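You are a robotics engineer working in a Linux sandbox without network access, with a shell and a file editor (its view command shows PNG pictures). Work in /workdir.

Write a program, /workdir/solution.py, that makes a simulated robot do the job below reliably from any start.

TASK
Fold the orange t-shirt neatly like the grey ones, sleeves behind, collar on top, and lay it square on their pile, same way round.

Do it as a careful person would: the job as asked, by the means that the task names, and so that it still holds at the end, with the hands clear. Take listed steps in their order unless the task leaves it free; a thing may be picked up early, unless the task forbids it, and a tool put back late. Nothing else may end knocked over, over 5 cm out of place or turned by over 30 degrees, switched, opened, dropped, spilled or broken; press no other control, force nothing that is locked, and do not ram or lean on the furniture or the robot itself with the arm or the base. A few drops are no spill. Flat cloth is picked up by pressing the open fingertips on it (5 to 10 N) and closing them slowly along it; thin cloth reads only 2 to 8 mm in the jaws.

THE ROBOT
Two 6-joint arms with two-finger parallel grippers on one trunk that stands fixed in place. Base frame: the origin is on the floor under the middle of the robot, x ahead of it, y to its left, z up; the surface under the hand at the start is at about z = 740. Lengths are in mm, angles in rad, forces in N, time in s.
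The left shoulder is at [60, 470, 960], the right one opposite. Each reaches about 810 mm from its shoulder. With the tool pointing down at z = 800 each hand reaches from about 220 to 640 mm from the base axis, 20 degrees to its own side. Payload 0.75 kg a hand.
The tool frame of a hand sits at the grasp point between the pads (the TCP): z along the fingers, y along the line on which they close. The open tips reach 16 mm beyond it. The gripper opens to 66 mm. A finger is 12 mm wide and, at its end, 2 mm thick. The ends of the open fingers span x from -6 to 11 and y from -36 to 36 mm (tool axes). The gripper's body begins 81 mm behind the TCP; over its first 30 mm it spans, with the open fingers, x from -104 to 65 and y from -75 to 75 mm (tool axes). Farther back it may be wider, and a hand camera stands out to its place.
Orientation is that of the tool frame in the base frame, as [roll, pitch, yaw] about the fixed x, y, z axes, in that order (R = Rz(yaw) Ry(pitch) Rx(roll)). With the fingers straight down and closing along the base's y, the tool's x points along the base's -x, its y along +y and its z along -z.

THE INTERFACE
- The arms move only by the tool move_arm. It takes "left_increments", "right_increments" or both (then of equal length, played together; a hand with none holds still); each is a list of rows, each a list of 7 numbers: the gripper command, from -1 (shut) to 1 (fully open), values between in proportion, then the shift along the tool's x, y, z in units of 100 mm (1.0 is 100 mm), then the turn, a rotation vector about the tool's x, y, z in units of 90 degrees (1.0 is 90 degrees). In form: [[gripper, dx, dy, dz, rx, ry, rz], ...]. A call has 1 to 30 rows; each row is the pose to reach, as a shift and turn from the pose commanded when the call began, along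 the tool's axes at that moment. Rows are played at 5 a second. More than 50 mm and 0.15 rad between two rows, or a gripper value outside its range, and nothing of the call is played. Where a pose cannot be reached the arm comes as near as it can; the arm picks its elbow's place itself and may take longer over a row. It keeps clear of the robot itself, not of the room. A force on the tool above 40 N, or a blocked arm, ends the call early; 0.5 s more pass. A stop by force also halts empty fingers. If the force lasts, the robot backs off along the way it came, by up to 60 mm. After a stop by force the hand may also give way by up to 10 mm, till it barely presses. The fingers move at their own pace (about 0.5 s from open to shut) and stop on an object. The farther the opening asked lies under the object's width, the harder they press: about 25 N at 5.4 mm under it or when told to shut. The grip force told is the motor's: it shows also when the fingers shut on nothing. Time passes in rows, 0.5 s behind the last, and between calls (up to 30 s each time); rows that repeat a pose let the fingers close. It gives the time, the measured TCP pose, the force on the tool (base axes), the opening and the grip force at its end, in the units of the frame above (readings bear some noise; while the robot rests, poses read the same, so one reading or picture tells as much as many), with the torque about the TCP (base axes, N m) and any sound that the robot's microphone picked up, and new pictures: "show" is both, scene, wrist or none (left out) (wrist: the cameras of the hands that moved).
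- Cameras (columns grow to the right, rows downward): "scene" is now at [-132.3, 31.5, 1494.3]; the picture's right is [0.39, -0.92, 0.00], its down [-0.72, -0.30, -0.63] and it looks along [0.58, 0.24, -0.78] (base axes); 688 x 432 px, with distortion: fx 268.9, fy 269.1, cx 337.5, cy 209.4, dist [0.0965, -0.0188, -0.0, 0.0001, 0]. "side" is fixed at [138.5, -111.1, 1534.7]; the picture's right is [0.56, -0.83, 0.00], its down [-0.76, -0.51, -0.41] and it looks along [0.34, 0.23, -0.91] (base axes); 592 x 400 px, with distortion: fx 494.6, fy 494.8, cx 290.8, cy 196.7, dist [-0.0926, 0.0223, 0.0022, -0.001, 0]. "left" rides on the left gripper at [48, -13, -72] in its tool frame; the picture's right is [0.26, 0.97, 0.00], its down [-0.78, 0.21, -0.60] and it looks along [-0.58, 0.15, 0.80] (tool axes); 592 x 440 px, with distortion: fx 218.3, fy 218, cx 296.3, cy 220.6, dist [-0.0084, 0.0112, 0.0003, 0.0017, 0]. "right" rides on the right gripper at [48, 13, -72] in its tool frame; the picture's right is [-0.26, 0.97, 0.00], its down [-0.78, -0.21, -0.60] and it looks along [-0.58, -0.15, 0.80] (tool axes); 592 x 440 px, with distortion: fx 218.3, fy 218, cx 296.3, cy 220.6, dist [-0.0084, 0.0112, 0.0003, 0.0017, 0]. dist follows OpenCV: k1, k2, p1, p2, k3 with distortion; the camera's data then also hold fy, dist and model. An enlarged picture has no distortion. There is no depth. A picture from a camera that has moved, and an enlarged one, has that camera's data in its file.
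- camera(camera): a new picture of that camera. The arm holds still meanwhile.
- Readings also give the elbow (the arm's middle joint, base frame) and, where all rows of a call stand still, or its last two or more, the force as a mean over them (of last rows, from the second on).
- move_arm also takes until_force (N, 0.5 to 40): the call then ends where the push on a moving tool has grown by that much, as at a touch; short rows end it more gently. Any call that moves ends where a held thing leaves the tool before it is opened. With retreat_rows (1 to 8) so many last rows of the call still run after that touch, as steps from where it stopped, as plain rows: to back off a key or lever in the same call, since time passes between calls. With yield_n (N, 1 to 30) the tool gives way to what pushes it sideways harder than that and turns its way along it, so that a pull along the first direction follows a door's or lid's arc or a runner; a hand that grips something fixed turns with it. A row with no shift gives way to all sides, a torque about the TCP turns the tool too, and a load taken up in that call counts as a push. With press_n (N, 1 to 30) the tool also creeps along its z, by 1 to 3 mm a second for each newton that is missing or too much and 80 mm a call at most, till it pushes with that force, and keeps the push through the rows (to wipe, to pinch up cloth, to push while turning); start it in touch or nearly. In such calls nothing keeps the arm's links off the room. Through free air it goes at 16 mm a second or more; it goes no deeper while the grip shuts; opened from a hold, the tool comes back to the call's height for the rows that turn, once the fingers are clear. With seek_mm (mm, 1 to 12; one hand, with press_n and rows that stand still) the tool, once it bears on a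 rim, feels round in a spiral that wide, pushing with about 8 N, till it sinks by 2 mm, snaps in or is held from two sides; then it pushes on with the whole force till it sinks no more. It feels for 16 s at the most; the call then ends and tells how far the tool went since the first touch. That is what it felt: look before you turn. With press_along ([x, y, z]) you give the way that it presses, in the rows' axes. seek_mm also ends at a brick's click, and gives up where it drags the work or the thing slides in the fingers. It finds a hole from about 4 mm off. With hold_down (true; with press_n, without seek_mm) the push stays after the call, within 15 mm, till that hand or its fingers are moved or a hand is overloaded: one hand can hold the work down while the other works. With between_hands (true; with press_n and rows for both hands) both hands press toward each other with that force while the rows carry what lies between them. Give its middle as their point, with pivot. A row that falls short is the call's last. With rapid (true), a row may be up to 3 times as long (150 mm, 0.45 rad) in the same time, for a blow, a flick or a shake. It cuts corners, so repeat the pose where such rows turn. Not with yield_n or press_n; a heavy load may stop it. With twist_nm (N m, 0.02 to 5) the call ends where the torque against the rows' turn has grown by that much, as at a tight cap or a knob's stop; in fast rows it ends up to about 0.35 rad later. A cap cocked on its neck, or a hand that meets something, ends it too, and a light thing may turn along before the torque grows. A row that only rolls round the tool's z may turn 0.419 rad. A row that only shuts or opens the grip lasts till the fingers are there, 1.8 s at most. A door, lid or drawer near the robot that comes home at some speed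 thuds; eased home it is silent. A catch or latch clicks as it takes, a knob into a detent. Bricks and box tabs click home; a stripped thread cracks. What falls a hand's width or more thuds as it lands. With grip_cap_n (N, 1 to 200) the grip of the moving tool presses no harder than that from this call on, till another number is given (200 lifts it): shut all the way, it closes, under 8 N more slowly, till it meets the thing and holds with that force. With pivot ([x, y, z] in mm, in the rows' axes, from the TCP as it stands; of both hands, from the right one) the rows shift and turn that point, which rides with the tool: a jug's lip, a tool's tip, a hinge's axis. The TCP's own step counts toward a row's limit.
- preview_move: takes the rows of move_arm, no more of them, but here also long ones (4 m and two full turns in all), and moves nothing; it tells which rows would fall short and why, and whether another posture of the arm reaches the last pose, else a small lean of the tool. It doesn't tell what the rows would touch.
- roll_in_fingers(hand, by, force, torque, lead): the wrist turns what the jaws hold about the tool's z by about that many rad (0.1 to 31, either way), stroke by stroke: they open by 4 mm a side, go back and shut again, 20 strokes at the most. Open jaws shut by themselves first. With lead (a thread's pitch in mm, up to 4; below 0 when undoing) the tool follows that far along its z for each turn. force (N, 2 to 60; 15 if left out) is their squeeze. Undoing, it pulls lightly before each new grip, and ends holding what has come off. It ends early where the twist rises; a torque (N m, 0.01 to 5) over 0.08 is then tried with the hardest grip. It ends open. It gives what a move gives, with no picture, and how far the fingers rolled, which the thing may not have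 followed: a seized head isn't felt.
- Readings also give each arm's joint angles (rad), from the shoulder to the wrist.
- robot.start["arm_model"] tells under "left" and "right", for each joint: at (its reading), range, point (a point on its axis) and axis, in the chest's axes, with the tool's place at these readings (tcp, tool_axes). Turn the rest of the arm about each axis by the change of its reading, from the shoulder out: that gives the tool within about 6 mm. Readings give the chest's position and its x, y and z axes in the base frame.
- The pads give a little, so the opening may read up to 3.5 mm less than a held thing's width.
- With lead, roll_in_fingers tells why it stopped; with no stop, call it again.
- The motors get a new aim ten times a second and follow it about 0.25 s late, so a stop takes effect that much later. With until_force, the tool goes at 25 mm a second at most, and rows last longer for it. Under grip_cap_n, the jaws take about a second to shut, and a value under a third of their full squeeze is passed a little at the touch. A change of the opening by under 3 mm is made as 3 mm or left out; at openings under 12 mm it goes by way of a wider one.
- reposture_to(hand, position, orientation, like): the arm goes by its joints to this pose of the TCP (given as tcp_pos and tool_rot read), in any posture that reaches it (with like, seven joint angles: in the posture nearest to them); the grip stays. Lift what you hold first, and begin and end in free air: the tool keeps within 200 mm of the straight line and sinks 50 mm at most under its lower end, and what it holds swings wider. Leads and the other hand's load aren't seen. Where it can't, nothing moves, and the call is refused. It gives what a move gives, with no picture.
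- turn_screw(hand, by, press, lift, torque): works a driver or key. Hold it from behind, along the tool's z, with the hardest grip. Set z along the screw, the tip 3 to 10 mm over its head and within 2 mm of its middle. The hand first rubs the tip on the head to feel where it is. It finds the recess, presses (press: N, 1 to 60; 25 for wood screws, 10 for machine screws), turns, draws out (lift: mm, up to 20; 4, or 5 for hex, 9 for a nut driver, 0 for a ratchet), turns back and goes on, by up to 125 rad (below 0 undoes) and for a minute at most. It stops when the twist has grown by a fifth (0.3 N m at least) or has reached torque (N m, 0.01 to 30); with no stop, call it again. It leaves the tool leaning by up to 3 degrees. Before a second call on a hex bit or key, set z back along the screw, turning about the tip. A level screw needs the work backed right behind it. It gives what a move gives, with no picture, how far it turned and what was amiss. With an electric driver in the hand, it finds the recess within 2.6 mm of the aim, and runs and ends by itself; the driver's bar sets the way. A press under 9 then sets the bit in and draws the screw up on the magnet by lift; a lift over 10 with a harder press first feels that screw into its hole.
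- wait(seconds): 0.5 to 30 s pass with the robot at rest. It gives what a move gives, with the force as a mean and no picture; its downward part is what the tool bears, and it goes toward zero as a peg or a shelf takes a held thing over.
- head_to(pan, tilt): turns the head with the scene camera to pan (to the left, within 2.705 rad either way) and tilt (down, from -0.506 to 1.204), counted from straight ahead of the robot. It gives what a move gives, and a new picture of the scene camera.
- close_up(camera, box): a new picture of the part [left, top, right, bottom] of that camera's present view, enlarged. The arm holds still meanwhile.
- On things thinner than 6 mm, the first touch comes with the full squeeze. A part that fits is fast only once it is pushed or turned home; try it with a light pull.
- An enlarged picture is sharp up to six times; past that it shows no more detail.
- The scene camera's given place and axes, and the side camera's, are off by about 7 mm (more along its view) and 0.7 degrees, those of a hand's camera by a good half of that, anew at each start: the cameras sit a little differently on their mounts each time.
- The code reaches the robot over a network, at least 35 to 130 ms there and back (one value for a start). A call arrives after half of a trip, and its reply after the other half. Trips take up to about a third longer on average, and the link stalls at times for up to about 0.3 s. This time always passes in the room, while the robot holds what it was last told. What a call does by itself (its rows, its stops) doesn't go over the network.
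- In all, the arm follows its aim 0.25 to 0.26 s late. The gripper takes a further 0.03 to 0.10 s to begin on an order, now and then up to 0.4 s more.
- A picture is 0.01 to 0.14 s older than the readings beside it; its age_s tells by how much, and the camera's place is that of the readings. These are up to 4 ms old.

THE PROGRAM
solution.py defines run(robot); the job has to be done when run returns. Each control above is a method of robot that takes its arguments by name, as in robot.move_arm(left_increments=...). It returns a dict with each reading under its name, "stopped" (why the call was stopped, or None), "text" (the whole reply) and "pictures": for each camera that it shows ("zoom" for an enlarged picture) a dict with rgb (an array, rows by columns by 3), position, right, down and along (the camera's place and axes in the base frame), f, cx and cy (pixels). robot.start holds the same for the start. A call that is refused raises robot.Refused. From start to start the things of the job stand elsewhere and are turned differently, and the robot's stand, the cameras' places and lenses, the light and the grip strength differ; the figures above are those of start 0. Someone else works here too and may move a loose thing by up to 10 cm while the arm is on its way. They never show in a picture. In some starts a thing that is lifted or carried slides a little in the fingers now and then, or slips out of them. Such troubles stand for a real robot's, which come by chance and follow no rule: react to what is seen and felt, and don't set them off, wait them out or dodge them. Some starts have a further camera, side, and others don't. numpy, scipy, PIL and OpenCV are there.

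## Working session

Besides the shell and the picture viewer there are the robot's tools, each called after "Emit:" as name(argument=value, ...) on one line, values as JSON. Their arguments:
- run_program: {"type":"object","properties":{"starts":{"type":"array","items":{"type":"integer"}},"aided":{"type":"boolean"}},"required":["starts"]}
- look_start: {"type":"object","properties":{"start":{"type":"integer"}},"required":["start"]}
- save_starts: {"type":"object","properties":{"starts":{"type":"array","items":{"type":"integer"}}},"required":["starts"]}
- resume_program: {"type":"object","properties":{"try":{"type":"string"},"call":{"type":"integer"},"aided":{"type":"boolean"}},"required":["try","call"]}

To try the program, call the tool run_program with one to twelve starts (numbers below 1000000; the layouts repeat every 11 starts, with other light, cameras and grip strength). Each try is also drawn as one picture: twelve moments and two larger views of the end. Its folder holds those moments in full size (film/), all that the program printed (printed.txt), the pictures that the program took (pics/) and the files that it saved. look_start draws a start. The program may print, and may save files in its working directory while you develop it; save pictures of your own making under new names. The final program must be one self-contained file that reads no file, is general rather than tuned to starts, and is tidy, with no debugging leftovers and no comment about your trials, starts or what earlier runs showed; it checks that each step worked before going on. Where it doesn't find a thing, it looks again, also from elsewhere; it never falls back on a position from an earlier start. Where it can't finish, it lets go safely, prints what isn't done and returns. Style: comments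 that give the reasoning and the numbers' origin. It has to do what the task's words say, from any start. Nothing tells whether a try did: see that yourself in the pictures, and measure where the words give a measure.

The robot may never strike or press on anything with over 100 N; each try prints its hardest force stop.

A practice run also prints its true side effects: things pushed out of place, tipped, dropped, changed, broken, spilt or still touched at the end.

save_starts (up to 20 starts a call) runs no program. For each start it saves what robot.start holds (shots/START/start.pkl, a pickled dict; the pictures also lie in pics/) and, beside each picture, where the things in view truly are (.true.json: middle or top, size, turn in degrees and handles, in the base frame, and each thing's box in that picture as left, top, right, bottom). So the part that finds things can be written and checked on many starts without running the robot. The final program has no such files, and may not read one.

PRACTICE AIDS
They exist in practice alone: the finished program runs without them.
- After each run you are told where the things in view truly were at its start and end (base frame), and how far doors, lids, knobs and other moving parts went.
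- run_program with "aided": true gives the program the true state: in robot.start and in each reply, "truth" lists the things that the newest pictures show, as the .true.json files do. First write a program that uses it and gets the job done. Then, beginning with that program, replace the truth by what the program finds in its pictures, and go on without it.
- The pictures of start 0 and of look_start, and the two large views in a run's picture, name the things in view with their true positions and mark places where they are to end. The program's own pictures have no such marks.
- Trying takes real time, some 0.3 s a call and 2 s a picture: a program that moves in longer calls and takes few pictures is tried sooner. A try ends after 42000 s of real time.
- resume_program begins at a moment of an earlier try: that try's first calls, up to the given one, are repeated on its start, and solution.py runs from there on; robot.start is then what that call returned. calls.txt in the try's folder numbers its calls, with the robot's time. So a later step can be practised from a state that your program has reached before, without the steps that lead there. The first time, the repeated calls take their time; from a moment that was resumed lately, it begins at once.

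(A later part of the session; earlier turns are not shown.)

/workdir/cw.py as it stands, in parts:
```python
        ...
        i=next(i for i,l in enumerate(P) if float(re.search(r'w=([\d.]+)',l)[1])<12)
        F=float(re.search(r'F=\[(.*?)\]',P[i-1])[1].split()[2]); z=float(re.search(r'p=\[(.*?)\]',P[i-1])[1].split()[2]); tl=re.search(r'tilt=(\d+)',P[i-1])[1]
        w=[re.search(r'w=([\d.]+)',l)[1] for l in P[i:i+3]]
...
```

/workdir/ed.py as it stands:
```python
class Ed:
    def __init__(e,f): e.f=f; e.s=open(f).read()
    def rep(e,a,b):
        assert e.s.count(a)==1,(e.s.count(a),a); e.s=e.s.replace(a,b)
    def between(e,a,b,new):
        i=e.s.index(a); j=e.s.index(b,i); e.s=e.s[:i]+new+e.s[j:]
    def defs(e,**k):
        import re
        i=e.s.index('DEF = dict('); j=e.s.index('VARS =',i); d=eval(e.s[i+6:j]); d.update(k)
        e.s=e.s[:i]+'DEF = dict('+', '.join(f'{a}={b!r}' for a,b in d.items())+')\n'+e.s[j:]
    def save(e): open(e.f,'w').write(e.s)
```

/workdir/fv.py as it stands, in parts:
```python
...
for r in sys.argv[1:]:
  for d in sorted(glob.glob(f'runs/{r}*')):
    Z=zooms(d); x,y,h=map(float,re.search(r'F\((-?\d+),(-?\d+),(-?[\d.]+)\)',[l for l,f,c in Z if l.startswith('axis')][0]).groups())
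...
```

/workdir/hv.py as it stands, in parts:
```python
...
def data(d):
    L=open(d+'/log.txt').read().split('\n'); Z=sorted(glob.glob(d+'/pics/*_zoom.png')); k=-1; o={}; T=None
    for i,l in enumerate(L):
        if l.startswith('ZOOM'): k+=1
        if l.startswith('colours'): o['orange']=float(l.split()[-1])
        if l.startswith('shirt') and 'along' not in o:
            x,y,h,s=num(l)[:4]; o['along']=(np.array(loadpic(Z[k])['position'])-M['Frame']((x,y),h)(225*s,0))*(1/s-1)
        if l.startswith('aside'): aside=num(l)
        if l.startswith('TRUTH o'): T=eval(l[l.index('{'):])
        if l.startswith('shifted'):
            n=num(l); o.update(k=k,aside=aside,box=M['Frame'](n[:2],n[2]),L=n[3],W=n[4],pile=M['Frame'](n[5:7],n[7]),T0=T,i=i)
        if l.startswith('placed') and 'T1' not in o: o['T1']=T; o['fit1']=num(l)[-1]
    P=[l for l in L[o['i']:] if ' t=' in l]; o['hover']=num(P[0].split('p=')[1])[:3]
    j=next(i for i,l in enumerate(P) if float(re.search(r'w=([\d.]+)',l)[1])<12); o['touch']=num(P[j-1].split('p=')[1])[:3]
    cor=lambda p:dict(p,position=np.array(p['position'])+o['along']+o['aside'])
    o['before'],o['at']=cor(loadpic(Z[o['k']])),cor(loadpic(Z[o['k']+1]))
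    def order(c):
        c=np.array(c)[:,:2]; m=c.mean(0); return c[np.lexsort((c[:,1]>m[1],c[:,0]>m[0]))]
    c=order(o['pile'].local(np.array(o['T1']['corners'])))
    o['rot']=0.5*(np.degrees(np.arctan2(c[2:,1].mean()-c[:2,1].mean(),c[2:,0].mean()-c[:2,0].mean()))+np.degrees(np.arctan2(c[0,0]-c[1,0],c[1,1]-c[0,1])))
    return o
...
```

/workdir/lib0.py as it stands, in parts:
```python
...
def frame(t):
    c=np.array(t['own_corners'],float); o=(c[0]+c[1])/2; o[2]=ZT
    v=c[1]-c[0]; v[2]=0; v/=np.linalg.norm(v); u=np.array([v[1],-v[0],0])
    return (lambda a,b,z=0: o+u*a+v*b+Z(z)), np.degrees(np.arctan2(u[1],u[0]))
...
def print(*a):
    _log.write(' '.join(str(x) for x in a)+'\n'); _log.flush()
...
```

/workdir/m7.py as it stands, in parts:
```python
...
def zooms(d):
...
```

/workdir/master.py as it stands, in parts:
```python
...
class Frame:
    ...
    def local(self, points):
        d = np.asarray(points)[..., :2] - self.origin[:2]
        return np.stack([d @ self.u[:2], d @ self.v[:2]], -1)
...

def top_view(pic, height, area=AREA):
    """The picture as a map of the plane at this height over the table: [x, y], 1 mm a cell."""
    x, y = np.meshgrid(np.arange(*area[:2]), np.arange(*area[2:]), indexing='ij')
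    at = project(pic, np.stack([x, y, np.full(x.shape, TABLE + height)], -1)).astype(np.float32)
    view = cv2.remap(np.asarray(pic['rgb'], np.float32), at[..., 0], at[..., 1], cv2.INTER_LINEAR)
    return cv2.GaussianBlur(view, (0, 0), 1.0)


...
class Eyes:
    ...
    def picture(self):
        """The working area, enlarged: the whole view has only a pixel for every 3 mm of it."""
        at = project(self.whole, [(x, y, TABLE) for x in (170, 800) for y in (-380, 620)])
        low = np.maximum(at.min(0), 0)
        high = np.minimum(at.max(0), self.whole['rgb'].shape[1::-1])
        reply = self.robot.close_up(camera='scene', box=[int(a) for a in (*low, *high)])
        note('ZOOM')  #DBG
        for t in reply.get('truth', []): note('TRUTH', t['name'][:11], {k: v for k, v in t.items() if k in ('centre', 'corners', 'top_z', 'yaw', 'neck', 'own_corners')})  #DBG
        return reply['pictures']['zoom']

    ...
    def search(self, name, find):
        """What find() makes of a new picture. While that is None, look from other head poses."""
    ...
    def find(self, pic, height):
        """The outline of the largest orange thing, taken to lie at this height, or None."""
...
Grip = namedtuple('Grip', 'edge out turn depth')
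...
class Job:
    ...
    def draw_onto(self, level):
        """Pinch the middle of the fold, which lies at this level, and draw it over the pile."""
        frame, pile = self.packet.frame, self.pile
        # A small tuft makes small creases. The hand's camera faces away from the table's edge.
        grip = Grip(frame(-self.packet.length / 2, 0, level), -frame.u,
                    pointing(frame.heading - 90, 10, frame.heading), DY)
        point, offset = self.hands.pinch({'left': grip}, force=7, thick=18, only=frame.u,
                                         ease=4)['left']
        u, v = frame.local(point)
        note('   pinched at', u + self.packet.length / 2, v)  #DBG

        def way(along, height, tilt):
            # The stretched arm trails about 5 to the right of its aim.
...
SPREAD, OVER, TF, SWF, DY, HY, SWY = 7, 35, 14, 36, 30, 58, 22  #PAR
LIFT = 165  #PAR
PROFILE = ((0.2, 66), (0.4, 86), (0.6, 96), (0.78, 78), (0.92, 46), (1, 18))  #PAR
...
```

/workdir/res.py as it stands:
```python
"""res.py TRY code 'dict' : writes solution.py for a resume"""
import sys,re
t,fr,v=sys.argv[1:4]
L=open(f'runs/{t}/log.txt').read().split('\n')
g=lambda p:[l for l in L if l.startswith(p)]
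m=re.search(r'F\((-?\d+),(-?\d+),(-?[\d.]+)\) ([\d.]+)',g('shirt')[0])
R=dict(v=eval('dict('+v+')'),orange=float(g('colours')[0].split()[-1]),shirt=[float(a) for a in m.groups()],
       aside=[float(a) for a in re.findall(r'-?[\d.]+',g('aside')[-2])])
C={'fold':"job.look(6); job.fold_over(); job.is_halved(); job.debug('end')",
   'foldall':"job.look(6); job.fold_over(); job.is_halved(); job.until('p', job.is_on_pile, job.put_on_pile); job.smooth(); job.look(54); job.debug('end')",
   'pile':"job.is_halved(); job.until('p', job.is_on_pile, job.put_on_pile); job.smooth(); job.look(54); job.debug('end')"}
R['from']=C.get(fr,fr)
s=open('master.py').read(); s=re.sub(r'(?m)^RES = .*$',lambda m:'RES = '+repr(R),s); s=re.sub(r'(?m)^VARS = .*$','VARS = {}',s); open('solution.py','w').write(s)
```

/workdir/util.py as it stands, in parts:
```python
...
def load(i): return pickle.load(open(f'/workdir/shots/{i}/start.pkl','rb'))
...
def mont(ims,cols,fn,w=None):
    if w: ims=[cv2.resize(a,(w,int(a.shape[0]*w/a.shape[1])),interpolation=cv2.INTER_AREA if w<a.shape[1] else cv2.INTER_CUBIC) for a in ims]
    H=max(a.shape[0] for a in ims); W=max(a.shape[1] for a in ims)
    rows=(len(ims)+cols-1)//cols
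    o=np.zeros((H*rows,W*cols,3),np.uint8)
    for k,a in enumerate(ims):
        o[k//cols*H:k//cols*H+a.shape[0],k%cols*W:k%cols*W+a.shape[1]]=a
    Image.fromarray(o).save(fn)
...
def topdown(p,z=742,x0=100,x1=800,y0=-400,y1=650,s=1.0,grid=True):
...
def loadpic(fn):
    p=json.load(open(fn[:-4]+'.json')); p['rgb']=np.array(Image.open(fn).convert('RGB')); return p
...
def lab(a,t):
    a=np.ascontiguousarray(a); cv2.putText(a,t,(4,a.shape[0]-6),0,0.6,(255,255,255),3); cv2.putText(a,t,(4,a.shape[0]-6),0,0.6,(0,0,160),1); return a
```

View /workdir/tmp/a.png

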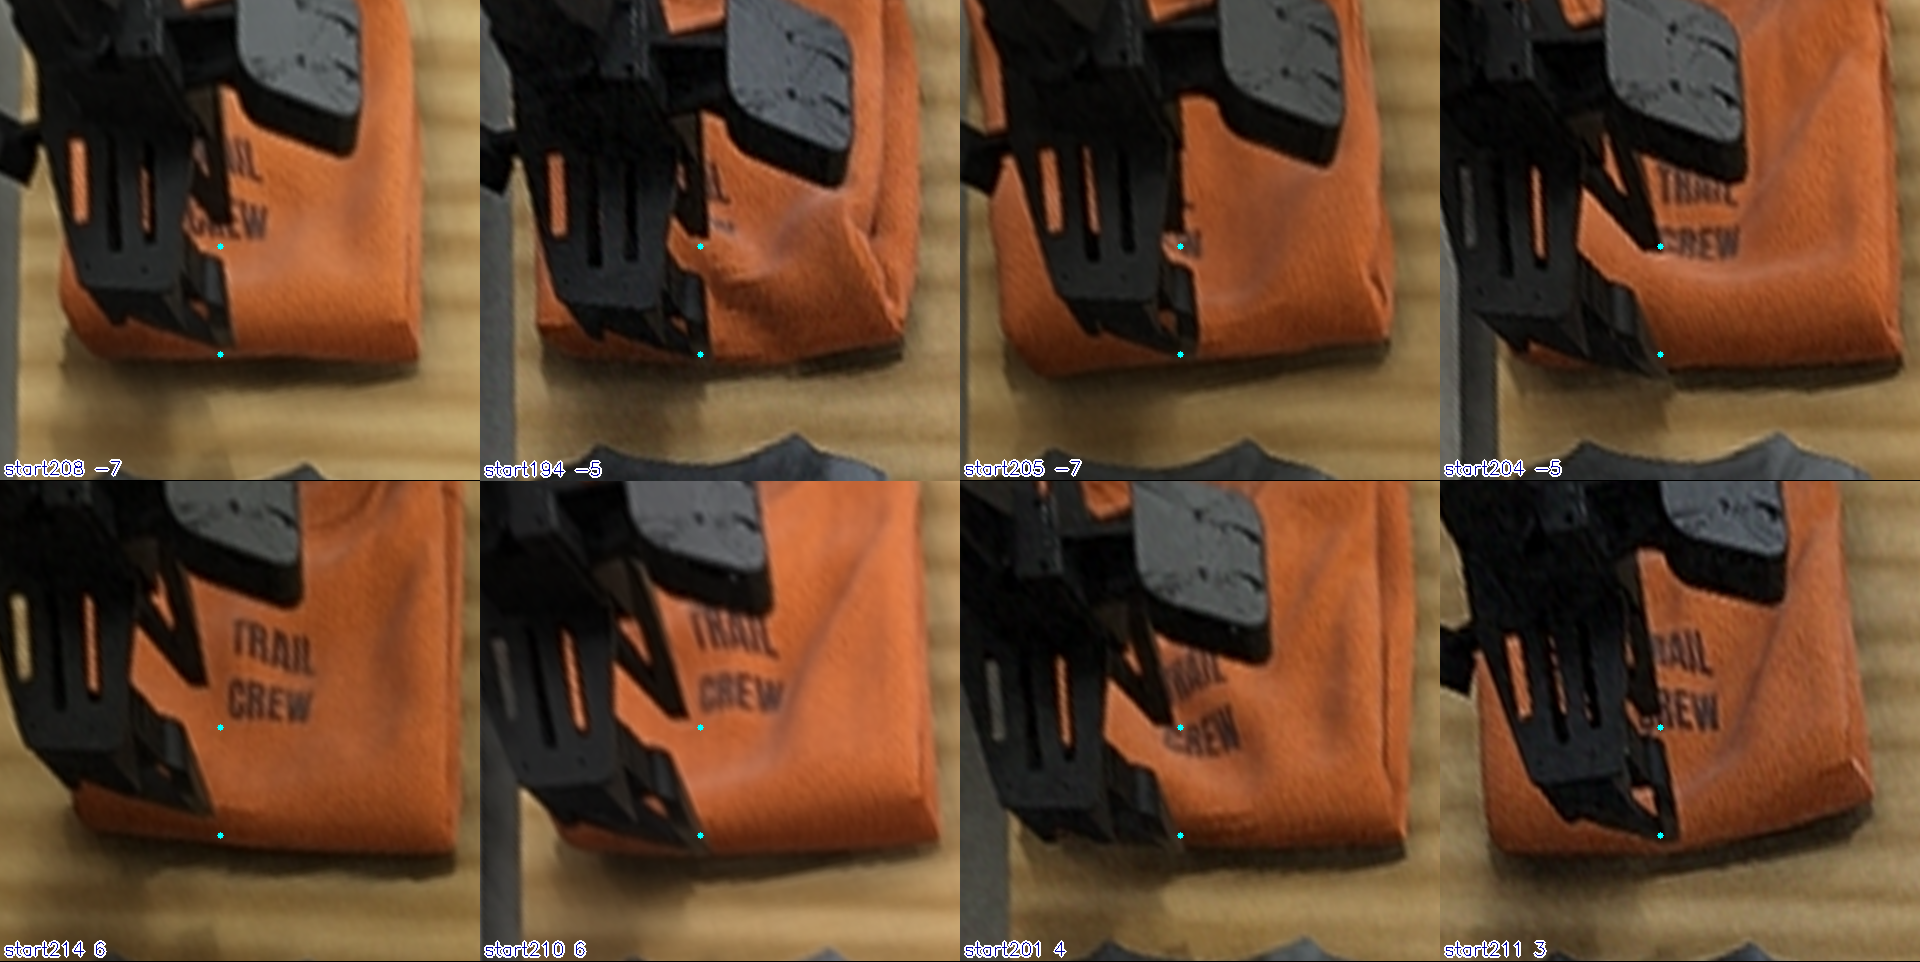

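```bash
cd /workdir; cat > t.py <<'E'
from hv import *
import pickle
R=[]
for d in sorted(glob.glob('runs/022_*')+glob.glob('runs/032_*')+glob.glob('runs/034_*')):
    try: o=data(d)
    except Exception as e: print(d,'skip',repr(e)[:50]); continue
    x,y,z=np.round(o['hover']).astype(int); A=(x-48,x-12,y-40,y+40)
    a,b=(M['top_view'](o[k],z-741,A)[...,0] for k in('at','before'))
    dark=cv2.morphologyEx((a<0.42*b).astype(np.uint8),cv2.MORPH_OPEN,np.ones((3,3),np.uint8))
    i,j=np.nonzero(dark); tip=j.min()-40+y-o['hover'][1] if len(j) else np.nan
    B=o['box']; T=o['T0']
    r=dict(d=d[5:],rot=o['rot'],fit=o['fit1'],tip=tip,read=B.local(o['touch'])[1],slide=o['touch'][1]-o['hover'][1],hd=B.heading-o['pile'].heading,v=o['pile'].local(B.origin)[1],com=B.local(np.array(T['centre']))[1],W=o['W'],y=y,cam=o['at']['position'][0])
    c=B.local(np.array(T['corners'])); c=c[np.argsort(c[:,0])]; r['nearv']=c[:2,1].mean(); r['farv']=c[2:,1].mean()
    e=M['Eyes'].__new__(M['Eyes']); e.along=e.aside=np.zeros(3); e.orange=o['orange']; e.find(o['before'],12); i,j=np.nonzero(e.mask); r['area']=B.local(np.array([i.mean()+60,j.mean()-520]))[1]
    R.append(r); print(r['d'],' '.join(f'{k}={v:.1f}' for k,v in r.items() if k!='d'))
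pickle.dump(R,open('tmp/R.pkl','wb'))
R=[r for r in R if np.isfinite(r['tip'])]
for K in (['tip'],['tip','read'],['tip','read','v'],['tip','read','v','hd'],['tip','read','v','y'],['tip','read','v','area'],['tip','read','v','com'],['v','y'],['tip','read','v','hd','area','y','W']):
    X=np.array([[r[k] for k in K]+[1] for r in R]); Y=np.array([(r['rot']+r['fit'])/2 for r in R]); c=np.linalg.lstsq(X,Y,rcond=None)[0]
    print(K,c.round(2),'sd',Y.std().round(2),'->',np.sqrt(((Y-X@c)**2).sum()/(len(Y)-len(c))).round(2))
E
python t.py
```

```text
022_start182 rot=-0.8 fit=-0.9 tip=11.0 read=-0.7 slide=-1.8 hd=-2.9 v=-8.1 com=-5.9 W=191.0 y=478.0 cam=-127.1 nearv=-4.6 farv=-3.4 area=0.2
022_start183 rot=-6.0 fit=-6.4 tip=-9.9 read=-3.0 slide=0.1 hd=2.1 v=-9.2 com=7.3 W=199.0 y=365.0 cam=-131.2 nearv=5.5 farv=3.8 area=1.7
022_start184 rot=-2.7 fit=-4.1 tip=-4.8 read=-1.0 slide=0.8 hd=1.4 v=-0.9 com=5.4 W=191.0 y=375.0 cam=-125.0 nearv=-0.1 farv=1.9 area=0.8
022_start185 rot=-2.5 fit=-3.1 tip=-9.8 read=-0.5 slide=0.5 hd=-0.6 v=1.4 com=-0.3 W=195.0 y=466.0 cam=-136.7 nearv=-0.5 farv=11.6 area=0.4
022_start186 rot=-5.0 fit=-11.0 tip=-8.3 read=-1.8 slide=0.2 hd=1.5 v=-9.1 com=5.7 W=201.0 y=358.0 cam=-130.0 nearv=5.3 farv=3.3 area=1.0
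022_start187 rot=8.1 fit=6.8 tip=10.6 read=-1.7 slide=1.6 hd=-0.7 v=-1.8 com=-12.8 W=203.0 y=421.0 cam=-136.0 nearv=-13.1 farv=-9.6 area=0.4
022_start188 rot=1.3 fit=0.5 tip=-3.2 read=-0.3 slide=-1.4 hd=-1.5 v=0.9 com=0.1 W=198.0 y=469.0 cam=-120.3 nearv=-4.0 farv=3.7 area=-0.0
022_start189 rot=-1.7 fit=-0.6 tip=-0.5 read=0.8 slide=-0.9 hd=1.4 v=0.6 com=-6.2 W=213.0 y=366.0 cam=-131.0 nearv=-8.4 farv=-18.3 area=-1.9
022_start190 rot=5.4 fit=5.4 tip=5.4 read=-3.5 slide=-0.9 hd=-0.6 v=5.5 com=-6.9 W=194.0 y=433.0 cam=-120.8 nearv=-7.1 farv=-6.3 area=-0.5
022_start191 rot=3.1 fit=3.9 tip=-6.8 read=-2.4 slide=-0.1 hd=0.9 v=-1.0 com=0.3 W=199.0 y=427.0 cam=-141.1 nearv=-1.8 farv=-2.5 area=-0.2
022_start192 rot=1.3 fit=0.9 tip=5.1 read=-2.6 slide=1.4 hd=0.4 v=7.9 com=-11.4 W=212.0 y=408.0 cam=-134.4 nearv=-11.9 farv=-12.7 area=-1.0
022_start193 rot=-2.2 fit=-3.6 tip=9.2 read=-2.3 slide=-0.4 hd=-2.1 v=2.9 com=-9.4 W=189.0 y=485.0 cam=-132.7 nearv=-11.8 farv=-1.9 area=-1.9
032_start194 rot=-5.0 fit=-4.9 tip=-3.1 read=-3.5 slide=-2.0 hd=-0.4 v=-6.1 com=2.3 W=203.0 y=374.0 cam=-128.1 nearv=4.8 farv=-0.6 area=1.2
032_start195 rot=1.5 fit=-1.5 tip=-8.6 read=-2.6 slide=-0.1 hd=0.0 v=2.1 com=2.7 W=203.0 y=375.0 cam=-134.4 nearv=2.4 farv=1.1 area=-0.5
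032_start196 rot=0.5 fit=1.9 tip=-4.0 read=-1.1 slide=-0.5 hd=-0.1 v=-0.4 com=-1.6 W=189.0 y=469.0 cam=-137.8 nearv=4.0 farv=-7.9 area=1.4
032_start197 rot=-0.1 fit=-0.7 tip=-4.3 read=-1.9 slide=0.2 hd=2.8 v=5.9 com=0.8 W=195.0 y=373.0 cam=-133.9 nearv=2.8 farv=-1.4 area=1.1
032_start198 rot=-2.8 fit=-1.3 tip=-3.8 read=-1.4 slide=2.0 hd=0.7 v=-1.4 com=-2.5 W=205.0 y=407.0 cam=-153.5 nearv=1.5 farv=-5.3 area=-2.2
032_start199 rot=-0.8 fit=-0.9 tip=-2.1 read=-0.4 slide=-1.0 hd=0.1 v=4.5 com=-7.4 W=210.0 y=473.0 cam=-145.1 nearv=-11.7 farv=-8.6 area=0.3
032_start200 rot=0.6 fit=-0.2 tip=-1.0 read=-2.4 slide=0.0 hd=2.8 v=2.7 com=-4.3 W=201.0 y=360.0 cam=-129.4 nearv=-7.0 farv=-5.3 area=0.1
032_start201 rot=3.9 fit=2.9 tip=8.4 read=-2.5 slide=-0.2 hd=-1.6 v=7.5 com=-5.0 W=207.0 y=436.0 cam=-126.7 nearv=-7.3 farv=-5.1 area=0.5
032_start202 rot=-3.9 fit=-4.5 tip=-13.6 read=-2.6 slide=0.1 hd=2.0 v=-7.7 com=10.6 W=193.0 y=413.0 cam=-126.0 nearv=12.7 farv=9.5 area=0.2
032_start203 rot=2.7 fit=3.0 tip=7.2 read=-1.4 slide=0.7 hd=-1.0 v=1.5 com=-6.0 W=208.0 y=409.0 cam=-134.3 nearv=-2.5 farv=-5.3 area=-0.4
032_start204 rot=-4.5 fit=-4.2 tip=7.7 read=-1.2 slide=0.2 hd=-0.2 v=2.3 com=-7.9 W=211.0 y=481.0 cam=-132.7 nearv=-3.2 farv=-4.8 area=0.0
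032_start205 rot=-7.4 fit=-4.4 tip=-8.3 read=-3.6 slide=0.7 hd=4.1 v=-8.8 com=1.4 W=206.0 y=361.0 cam=-133.5 nearv=0.7 farv=2.6 area=0.1
034_start206 rot=1.2 fit=0.4 tip=-8.7 read=-2.8 slide=0.0 hd=1.4 v=1.6 com=1.8 W=204.0 y=373.0 cam=-142.5 nearv=4.3 farv=1.6 area=1.0
034_start207 rot=0.0 fit=-0.9 tip=-5.6 read=-1.2 slide=0.2 hd=-3.9 v=1.4 com=-2.1 W=197.0 y=476.0 cam=-128.5 nearv=-6.0 farv=2.8 area=-0.4
034_start208 rot=-7.3 fit=-8.9 tip=-3.7 read=-1.9 slide=0.5 hd=0.6 v=-6.6 com=5.3 W=186.0 y=365.0 cam=-137.7 nearv=1.8 farv=4.3 area=1.2
034_start209 rot=-1.0 fit=2.9 tip=6.5 read=-3.0 slide=-0.6 hd=-0.1 v=2.5 com=-7.0 W=205.0 y=422.0 cam=-130.2 nearv=-0.9 farv=-3.6 area=0.6
034_start210 rot=5.7 fit=3.8 tip=4.5 read=0.1 slide=0.2 hd=0.3 v=8.7 com=-4.8 W=203.0 y=476.0 cam=-150.1 nearv=-6.6 farv=-0.7 area=0.1
034_start211 rot=2.7 fit=3.2 tip=-7.6 read=-3.3 slide=1.6 hd=3.2 v=1.2 com=-0.5 W=199.0 y=351.0 cam=-129.8 nearv=3.4 farv=0.2 area=-0.8
034_start212 rot=-3.1 fit=-2.6 tip=3.1 read=-2.1 slide=-1.0 hd=0.4 v=11.5 com=-3.9 W=184.0 y=436.0 cam=-131.4 nearv=-3.5 farv=-3.2 area=0.1
034_start213 rot=2.3 fit=3.3 tip=-12.8 read=-3.0 slide=0.1 hd=2.3 v=-1.3 com=5.0 W=196.0 y=417.0 cam=-136.6 nearv=9.3 farv=8.5 area=0.3
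034_start214 rot=6.3 fit=4.9 tip=7.3 read=-2.5 slide=-1.1 hd=-0.6 v=-4.3 com=-8.2 W=207.0 y=402.0 cam=-120.6 nearv=-13.8 farv=-2.4 area=-0.8
034_start215 rot=1.2 fit=-1.7 tip=15.1 read=-0.2 slide=-0.2 hd=-2.2 v=2.0 com=-7.1 W=184.0 y=486.0 cam=-136.8 nearv=-8.3 farv=-1.7 area=-0.9
034_start216 rot=1.9 fit=-1.7 tip=2.8 read=-2.5 slide=0.3 hd=-0.2 v=-4.9 com=-2.6 W=204.0 y=379.0 cam=-121.6 nearv=-2.0 farv=2.8 area=1.6
034_start220 rot=4.3 fit=2.7 tip=9.1 read=-2.4 slide=-1.0 hd=-1.8 v=-1.1 com=-3.9 W=198.0 y=423.0 cam=-137.8 nearv=-7.3 farv=3.2 area=1.1
['tip'] [ 0.2 -0.2] sd 3.75 -> 3.53
['tip', 'read'] [ 0.2 -0.3 -0.9] sd 3.75 -> 3.56
['tip', 'read', 'v'] [ 0.1 -0.5  0.3 -1.2] sd 3.75 -> 3.33
['tip', 'read', 'v', 'hd'] [ 0.1 -0.6  0.3 -0.2 -1.4] sd 3.75 -> 3.37
['tip', 'read', 'v', 'y'] [ 0.1 -0.6  0.3  0.  -3.6] sd 3.75 -> 3.38
['tip', 'read', 'v', 'area'] [ 0.1 -0.5  0.3 -0.2 -1.3] sd 3.75 -> 3.37
['tip', 'read', 'v', 'com'] [-0.  -0.6  0.2 -0.3 -2.2] sd 3.75 -> 3.22
['v', 'y'] [ 0.3  0.  -3.6] sd 3.75 -> 3.47
['tip', 'read', 'v', 'hd', 'area', 'y', 'W'] [  0.1  -0.7   0.3  -0.2  -0.1   0.    0.1 -24.3] sd 3.75 -> 3.45
```

```bash
cd /workdir; cat > e.py <<'E'
from ed import Ed
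e=Ed('master.py')
e.rep("Grip(frame(-self.packet.length / 2, 0, level)","Grip(frame(-self.packet.length / 2, PV, level)")
e.rep("LIFT = 165  #PAR","LIFT, PV = 165, 0  #PAR")
e.save()
E
python e.py; python res.py 034_start215 "job.is_behind_pile(); job.draw_onto(0); job.is_on_pile(); job.debug('end')" 'PV=-10'
```

```text
(no output)
```

Emit:
resume_program(try="034_start215", call=83, aided=true)

```text
start 215: the program ran to its end; ended at 179 s after 15 calls; force stops 0; side effects: none; picture: runs/038_start215/film.png
truly, at the start (base frame, mm): orange t-shirt middle [444.0, 75.0, 742.0], its own corners (two of the hem, then the upper outer ends) [[204.0, -80.0, 742.0], [221.0, 253.0, 742.0], [572.0, 321.0, 743.0], [546.0, -183.0, 743.0]], the middle of its top edge [647.0, 64.0, 742.0], 100% lying open; folded grey t-shirt middle [385.0, 475.0, 771.0], turned -89.0 degrees; folded grey t-shirt middle [395.0, 479.0, 750.0], turned -91.0 degrees
truly, at the end (base frame, mm): orange t-shirt middle [373.0, 472.0, 794.0], its own corners (two of the hem, then the upper outer ends) [[453.0, 493.0, 791.0], [453.0, 464.0, 790.0], [409.0, 517.0, 791.0], [413.0, 419.0, 797.0]], the middle of its top edge [483.0, 472.0, 784.0], 25% lying open; folded grey t-shirt middle [385.0, 475.0, 771.0], turned -89.0 degrees; folded grey t-shirt middle [395.0, 479.0, 750.0], turned -91.0 degrees
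```

```bash
cd /workdir; python res.py 034_start215 "job.is_behind_pile(); job.draw_onto(0); job.is_on_pile(); job.debug('end')" 'PV=-20'
```

```text
(no output)
```

Emit:
resume_program(try="034_start215", call=83, aided=true)

```text
start 215: the program ran to its end; ended at 180 s after 16 calls; force stops 0; side effects: none; picture: runs/039_start215/film.png
truly, at the start (base frame, mm): orange t-shirt middle [444.0, 75.0, 742.0], its own corners (two of the hem, then the upper outer ends) [[204.0, -80.0, 742.0], [221.0, 253.0, 742.0], [572.0, 321.0, 743.0], [546.0, -183.0, 743.0]], the middle of its top edge [647.0, 64.0, 742.0], 100% lying open; folded grey t-shirt middle [385.0, 475.0, 771.0], turned -89.0 degrees; folded grey t-shirt middle [395.0, 479.0, 750.0], turned -91.0 degrees
truly, at the end (base frame, mm): orange t-shirt middle [366.0, 464.0, 794.0], its own corners (two of the hem, then the upper outer ends) [[446.0, 475.0, 790.0], [442.0, 448.0, 790.0], [406.0, 504.0, 791.0], [397.0, 406.0, 797.0]], the middle of its top edge [475.0, 451.0, 784.0], 26% lying open; folded grey t-shirt middle [384.0, 475.0, 771.0], turned -89.0 degrees; folded grey t-shirt middle [395.0, 479.0, 750.0], turned -91.0 degrees
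```

```bash
cd /workdir; grep -n -E "15[0-9]\.[0-9] s" runs/034_start208/calls.txt | tr '\n' ';'; python res.py 034_start208 "job.is_behind_pile(); job.draw_onto(0); job.is_on_pile(); job.debug('end')" 'PV=0'; python rv.py 036 038 039; grep -h ^placed runs/03[689]_*/log.txt
```

```text
92:92 152.0 s move_arm;93:93 153.4 s move_arm;94:94 155.5 s move_arm;95:95 155.6 s close_up;96:96 159.6 s move_arm;97:97 159.7 s close_up;036_start215 [[-113, -78], [-115, 78], [96, -76], [82, 97]] neck [93, 8] top 38 pile moved 0 {'PROFILE': ((0.2, 68), (0.4, 82), (0.6, 88), (0.78, 74), (0.92, 45), (1, 18))}
038_start215 [[-114, -80], [-106, 78], [94, -88], [92, 83]] neck [98, -5] top 38 pile moved 0 {'PV': -10}
039_start215 [[-129, -79], [-103, 79], [78, -108], [96, 65]] neck [91, -26] top 38 pile moved 1 {'PV': -20}
placed F(370,484,3.0) 226x178 [-4.9  8.2] 1.6780788313342716
placed F(375,479,0.5) 227x178 [-0.4  2.7] -0.8219211686657284
placed F(368,469,-7.5) 225x185 [-7.9 -6.8] -8.821921168665728
```

```bash
cd /workdir; cat > t2.py <<'E'
from hv import *
import pickle
R=pickle.load(open('tmp/R.pkl','rb')); ims=[]
for r in R:
    d='runs/'+r['d']; o=data(d); B=o['box']
    e=M['Eyes'].__new__(M['Eyes']); e.along=e.aside=np.zeros(3); e.orange=o['orange']; e.find(o['before'],18)
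    red=e.view[...,0]; ink=(cv2.morphologyEx(red,cv2.MORPH_BLACKHAT,np.ones((11,11),np.uint8))>0.16*np.median(red[e.mask>0]))&(M['redness'](e.view)<np.median(M['redness'](e.view)[e.mask>0])*0.93)
    i,j=np.nonzero(ink); at=B.local(np.stack([i+60,j-520],1)); k=(abs(at[:,1])<55)&(at[:,0]>-85)&(at[:,0]<15)
    r['print']=np.mean(np.percentile(at[k,1],[4,96])) if k.sum()>50 else np.nan; r['n']=k.sum(); r['pw']=np.ptp(np.percentile(at[k,1],[4,96]))
    r['neck']=B.local(np.array(o['T0']['neck']))[1]-r['com']
    oc=B.local(np.array(o['T0']['own_corners'])); r['hem']=oc[:2,1].mean()-r['com']; r['cuff']=oc[2:,1].mean()-r['com']
    at=B.local(e.outline); r['nearfit']=np.median(M['spans'](at,1,-o['L']/2+np.arange(20,60,8)),axis=0).mean(); r['farfit']=np.median(M['spans'](at,1,o['L']/2-np.arange(40,80,8)),axis=0).mean()
    L=open(d+'/log.txt').read(); r['first']=int(re.findall(r'shirt F\(.*\) 1 (-?1)\n',L)[-1])
    c=o['pile'].local(np.array(o['T1']['corners'])); r['fv']=c[np.argsort(c[:,0])][2:,1].mean()-c[np.argsort(c[:,0])][:2,1].mean()
    r['off']=r['tip']+r['read']; r['Y']=(r['rot']+r['fit'])/2
    print(r['d'][-3:],' '.join(f'{k}={r[k]:.0f}' for k in('Y','off','print','n','pw','neck','hem','cuff','nearfit','farfit','first')))
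pickle.dump(R,open('tmp/R2.pkl','wb'))
R=[r for r in R if np.isfinite(r['print'])]
for K in (['print'],['off','print'],['off','print','first'],['off','print','v'],['off','print','v','first','hd'],['off','neck'],['off','hem'],['off','cuff'],['off','nearfit'],['off','first'],['com','print'],['com','print','v']):
    X=np.array([[r[k] for k in K]+[1] for r in R]); Y=np.array([r['Y'] for r in R]); c=np.linalg.lstsq(X,Y,rcond=None)[0]
    print(K,[round(float(a),2) for a in c],'sd',Y.std().round(2),'->',np.sqrt(((Y-X@c)**2).sum()/(len(Y)-len(c))).round(2))
E
python t2.py
```

```text
Traceback (most recent call last):
  File "/workdir/t2.py", line 13, in <module>
    L=open(d+'/log.txt').read(); r['first']=int(re.findall(r'shirt F\(.*\) 1 (-?1)\n',L)[-1])
                                                ~~~~~~~~~~~~~~~~~~~~~~~~~~~~~~~~~~~~~~~~^^^^
IndexError: list index out of range
```

```bash
cd /workdir; sed -i "s/r'shirt F\\\\(.\*\\\\) 1 (-?1)\\\\n'/r'shirt F.* (-?1)\\\\n'/" t2.py; grep -c "shirt F.\* (-?1)" t2.py; python t2.py
```

```text
1
182 Y=-1 off=10 print=nan n=36 pw=27 neck=-5 hem=8 cuff=-55 nearfit=-5 farfit=-2 first=-1
183 Y=-6 off=-13 print=26 n=175 pw=36 neck=32 hem=3 cuff=0 nearfit=-1 farfit=-1 first=1
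184 Y=-3 off=-6 print=9 n=729 pw=36 neck=1 hem=-5 cuff=51 nearfit=-2 farfit=-2 first=1
185 Y=-3 off=-10 print=-6 n=132 pw=26 neck=-10 hem=15 cuff=-8 nearfit=-2 farfit=-3 first=-1
186 Y=-8 off=-10 print=-11 n=64 pw=7 neck=-8 hem=-9 cuff=7 nearfit=-2 farfit=-4 first=1
187 Y=7 off=9 print=-6 n=108 pw=28 neck=-2 hem=5 cuff=-47 nearfit=-4 farfit=-4 first=-1
188 Y=1 off=-4 print=-4 n=164 pw=35 neck=-3 hem=3 cuff=10 nearfit=-5 farfit=-3 first=-1
189 Y=-1 off=0 print=-3 n=126 pw=36 neck=-13 hem=-12 cuff=86 nearfit=2 farfit=-12 first=1
190 Y=5 off=2 print=-4 n=194 pw=26 neck=8 hem=8 cuff=2 nearfit=-3 farfit=-2 first=-1
191 Y=3 off=-9 print=-4 n=167 pw=31 neck=-2 hem=3 cuff=8 nearfit=-3 farfit=-2 first=-1
192 Y=1 off=3 print=-9 n=86 pw=16 neck=9 hem=-5 cuff=-2 nearfit=-3 farfit=-4 first=-1
193 Y=-3 off=7 print=-4 n=112 pw=28 neck=10 hem=10 cuff=-5 nearfit=-6 farfit=-3 first=-1
194 Y=-5 off=-7 print=17 n=235 pw=41 neck=17 hem=5 cuff=10 nearfit=-1 farfit=-1 first=1
195 Y=-0 off=-11 print=3 n=175 pw=25 neck=-5 hem=-7 cuff=10 nearfit=-4 farfit=-6 first=1
196 Y=1 off=-5 print=9 n=325 pw=42 neck=4 hem=3 cuff=-1 nearfit=-3 farfit=-4 first=-1
197 Y=-0 off=-6 print=2 n=474 pw=32 neck=-5 hem=-4 cuff=55 nearfit=-0 farfit=-3 first=1
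198 Y=-2 off=-5 print=-6 n=185 pw=31 neck=6 hem=7 cuff=-34 nearfit=-3 farfit=-1 first=-1
199 Y=-1 off=-3 print=-9 n=89 pw=35 neck=-12 hem=2 cuff=6 nearfit=-3 farfit=-4 first=-1
200 Y=0 off=-3 print=-4 n=186 pw=35 neck=-12 hem=3 cuff=66 nearfit=-3 farfit=-3 first=1
201 Y=3 off=6 print=nan n=29 pw=5 neck=13 hem=12 cuff=-40 nearfit=-2 farfit=-1 first=-1
202 Y=-4 off=-16 print=-9 n=58 pw=5 neck=13 hem=6 cuff=-9 nearfit=-1 farfit=-1 first=-1
203 Y=3 off=6 print=-8 n=130 pw=31 neck=-13 hem=4 cuff=4 nearfit=-4 farfit=-5 first=-1
204 Y=-4 off=6 print=-9 n=122 pw=27 neck=3 hem=-5 cuff=-1 nearfit=-4 farfit=-3 first=-1
205 Y=-6 off=-12 print=10 n=359 pw=30 neck=25 hem=-3 cuff=46 nearfit=-2 farfit=-2 first=1
206 Y=1 off=-12 print=-0 n=208 pw=34 neck=-3 hem=-3 cuff=-3 nearfit=-2 farfit=-3 first=1
207 Y=-0 off=-7 print=-9 n=72 pw=28 neck=1 hem=6 cuff=2 nearfit=-3 farfit=-4 first=-1
208 Y=-8 off=-6 print=4 n=75 pw=30 neck=-1 hem=3 cuff=27 nearfit=-1 farfit=-0 first=1
209 Y=1 off=3 print=-4 n=82 pw=31 neck=6 hem=-2 cuff=4 nearfit=-2 farfit=-3 first=-1
210 Y=5 off=5 print=-7 n=54 pw=31 neck=-2 hem=1 cuff=6 nearfit=-3 farfit=-2 first=-1
211 Y=3 off=-11 print=-8 n=156 pw=32 neck=-9 hem=2 cuff=9 nearfit=-3 farfit=-4 first=1
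212 Y=-3 off=1 print=4 n=73 pw=36 neck=2 hem=1 cuff=2 nearfit=-2 farfit=-5 first=-1
213 Y=3 off=-16 print=-10 n=114 pw=10 neck=7 hem=10 cuff=-3 nearfit=-3 farfit=-2 first=-1
214 Y=6 off=5 print=-10 n=112 pw=30 neck=-6 hem=5 cuff=13 nearfit=-5 farfit=-0 first=-1
215 Y=-0 off=15 print=-10 n=83 pw=18 neck=2 hem=8 cuff=-3 nearfit=-3 farfit=-5 first=-1
216 Y=0 off=0 print=12 n=75 pw=34 neck=13 hem=1 cuff=2 nearfit=-0 farfit=-2 first=1
220 Y=4 off=7 print=-3 n=136 pw=36 neck=5 hem=10 cuff=-21 nearfit=-3 farfit=-0 first=-1
['print'] [-0.18, -0.74] sd 3.81 -> 3.59
['off', 'print'] [0.15, -0.14, -0.22] sd 3.81 -> 3.46
['off', 'print', 'first'] [0.11, -0.09, -0.91, -0.46] sd 3.81 -> 3.44
['off', 'print', 'v'] [0.1, -0.11, 0.21, -0.33] sd 3.81 -> 3.39
['off', 'print', 'v', 'first', 'hd'] [0.1, -0.07, 0.18, -0.95, 0.24, -0.57] sd 3.81 -> 3.44
['off', 'neck'] [0.17, -0.1, 0.25] sd 3.81 -> 3.51
['off', 'hem'] [0.18, 0.14, -0.17] sd 3.81 -> 3.56
['off', 'cuff'] [0.18, -0.03, 0.35] sd 3.81 -> 3.58
['off', 'nearfit'] [0.15, -0.69, -1.74] sd 3.81 -> 3.53
['off', 'first'] [0.12, -1.35, -0.4] sd 3.81 -> 3.45
['com', 'print'] [-0.31, -0.1, -1.23] sd 3.81 -> 3.24
['com', 'print', 'v'] [-0.26, -0.08, 0.13, -1.11] sd 3.81 -> 3.25
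```

```bash
cd /workdir; cat > t3.py <<'E'
from hv import *
import pickle
R=pickle.load(open('tmp/R2.pkl','rb')); ims=[]
for r in R:
    d='runs/'+r['d']; o=data(d); B=o['box']; x,y=np.round(B(-35,0)[:2]).astype(int)
    v=M['top_view'](o['before'],18,(x-65,x+65,y-70,y+70)); red=v[...,0]
    bh=cv2.morphologyEx(red,cv2.MORPH_BLACKHAT,np.ones((1,11),np.uint8)); bh=cv2.GaussianBlur(cv2.blur(bh,(42,44)),(0,0),3)
    i,j=np.unravel_index(np.argmax(bh[25:-25,25:-25]),(80,90)); i+=25; j+=25
    r['print']=B.local(np.array([x-65+i,y-70+j]))[1]
    a=np.clip(v,0,255).astype(np.uint8).copy(); cv2.circle(a,(int(j),int(i)),2,(0,255,255),-1); ims.append(lab(np.ascontiguousarray(a[::-1,::-1]),f"{r['Y']:.0f}"))
mont(ims,12,'tmp/a.png')
pickle.dump(R,open('tmp/R3.pkl','wb'))
for K in (['print'],['off','print'],['off','print','first'],['off','print','v'],['com','print'],['com','print','v'],['com'],['com','off']):
    X=np.array([[r[k] for k in K]+[1] for r in R]); Y=np.array([r['Y'] for r in R]); c=np.linalg.lstsq(X,Y,rcond=None)[0]
    print(K,[round(float(a),2) for a in c],'sd',Y.std().round(2),'->',np.sqrt(((Y-X@c)**2).sum()/(len(Y)-len(c))).round(2))
print([(r['d'][-3:],round(r['print']),round(r['Y'])) for r in R])
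E
python t3.py
```

```text
['print'] [-0.26, 0.09] sd 3.75 -> 3.2
['off', 'print'] [0.12, -0.22, 0.31] sd 3.75 -> 3.12
['off', 'print', 'first'] [0.09, -0.2, -0.55, 0.06] sd 3.75 -> 3.14
['off', 'print', 'v'] [0.1, -0.19, 0.1, 0.22] sd 3.75 -> 3.14
['com', 'print'] [-0.24, -0.17, -0.58] sd 3.75 -> 3.04
['com', 'print', 'v'] [-0.22, -0.15, 0.07, -0.57] sd 3.75 -> 3.08
['com'] [-0.38, -1.17] sd 3.75 -> 3.24
['com', 'off'] [-0.5, -0.1, -1.67] sd 3.75 -> 3.25
[('182', 13, -1), ('183', 24, -6), ('184', 12, -3), ('185', -6, -3), ('186', 3, -8), ('187', -6, 7), ('188', -3, 1), ('189', -5, -1), ('190', -5, 5), ('191', -4, 3), ('192', -2, 1), ('193', 0, -3), ('194', 19, -5), ('195', 1, 0), ('196', 10, 1), ('197', 5, 0), ('198', -5, -2), ('199', -7, -1), ('200', -2, 0), ('201', 2, 3), ('202', 5, -4), ('203', -7, 3), ('204', -4, -4), ('205', 19, -6), ('206', 1, 1), ('207', -3, 0), ('208', 9, -8), ('209', -5, 1), ('210', -2, 5), ('211', -6, 3), ('212', 1, -3), ('213', 0, 3), ('214', -7, 6), ('215', -2, 0), ('216', 15, 0), ('220', -1, 4)]
```

View /workdir/tmp/a.png

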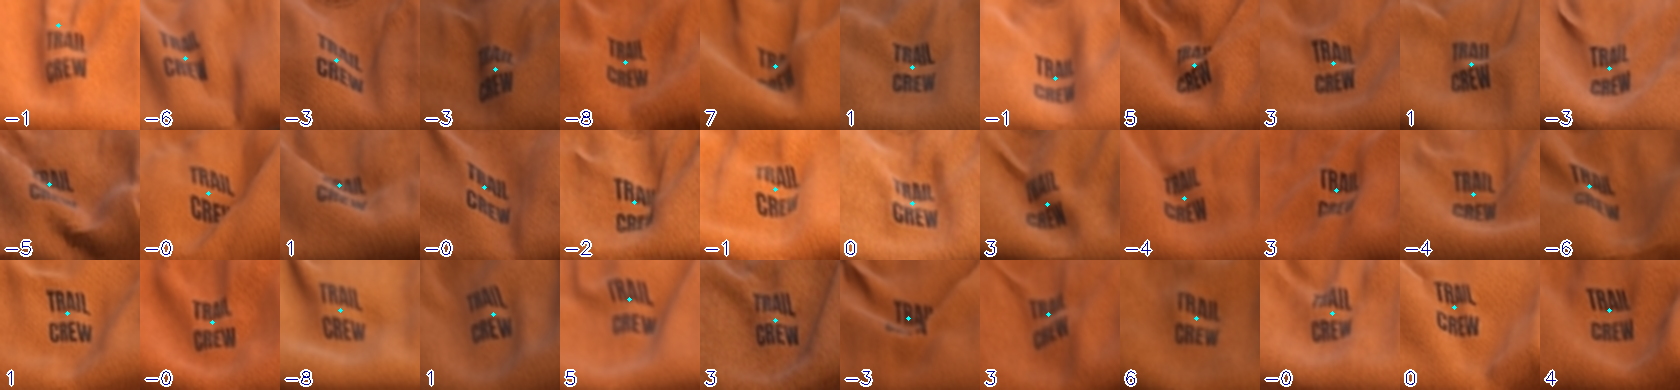

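```bash
cd /workdir; cat > ear.py <<'E'
import sys,re
from util import *
from m7 import zooms
ims=[]
for r in sys.argv[1:]:
  for d in sorted(glob.glob(f'runs/{r}*')):
    Z=zooms(d); k=[i for i,(l,f,c) in enumerate(Z) if l.startswith('packet') and int(re.search(r'(\d+)x',l)[1])<300][0]; l,f,(x,y)=Z[k]
    L=[l for l in open(d+'/log.txt') if not l.startswith(('TRUTH','ZOOM'))]; i=L.index('pulled\n'); j=[i for i,l in enumerate(L) if l.startswith('axis')][-1]
    g=lambda l:(round(float(re.search(r'p=\[(.*?)\]',l)[1].split()[2])-741),re.search(r'tilt=(\d+)',l)[1],re.search(r'w=([\d.]+)',l)[1])
    print(d[5:],L[j].split()[-2:],'lay',g(L[i-2]),g(L[i-1]),Z[k][0].split()[-1],L[0].strip()[:80])
    for pat in ('pulled','packet'):
        f=[f for l,f,c in Z[:k+1] if l.startswith(pat)][-1]
        a=topdown(loadpic(f),z=757,x0=x-10,x1=x+150,y0=y-135,y1=y+135,s=1.8,grid=False)
        ims.append(lab(np.clip(a.astype(float)*215/np.percentile(a,97),0,255).astype(np.uint8),d[5:]))
mont(ims,4,'tmp/a.png')
E
python ear.py 034_start208 034_start209 034_start213 034_start214 034_start206 034_start210 032_start197 032_start202
```

```text
034_start208 ['183', '172'] lay (31, '31', '5.6') (32, '38', '4.8') 224x183 {}
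034_start209 ['193', '187'] lay (30, '39', '3.8') (32, '31', '4.5') 230x195 {}
034_start213 ['190', '188'] lay (30, '35', '4.4') (33, '32', '4.8') 232x191 {}
034_start214 ['187', '200'] lay (32, '37', '3.6') (32, '32', '4.0') 229x200 {}
034_start206 ['196', '187'] lay (33, '31', '3.6') (33, '43', '6.5') 227x200 {}
034_start210 ['191', '183'] lay (30, '39', '3.1') (34, '32', '3.8') 231x192 {}
032_start197 ['189', '182'] lay (33, '31', '4.8') (33, '31', '4.2') 223x190 {}
032_start202 ['191', '184'] lay (32, '31', '3.4') (32, '31', '4.6') 220x192 {}
```

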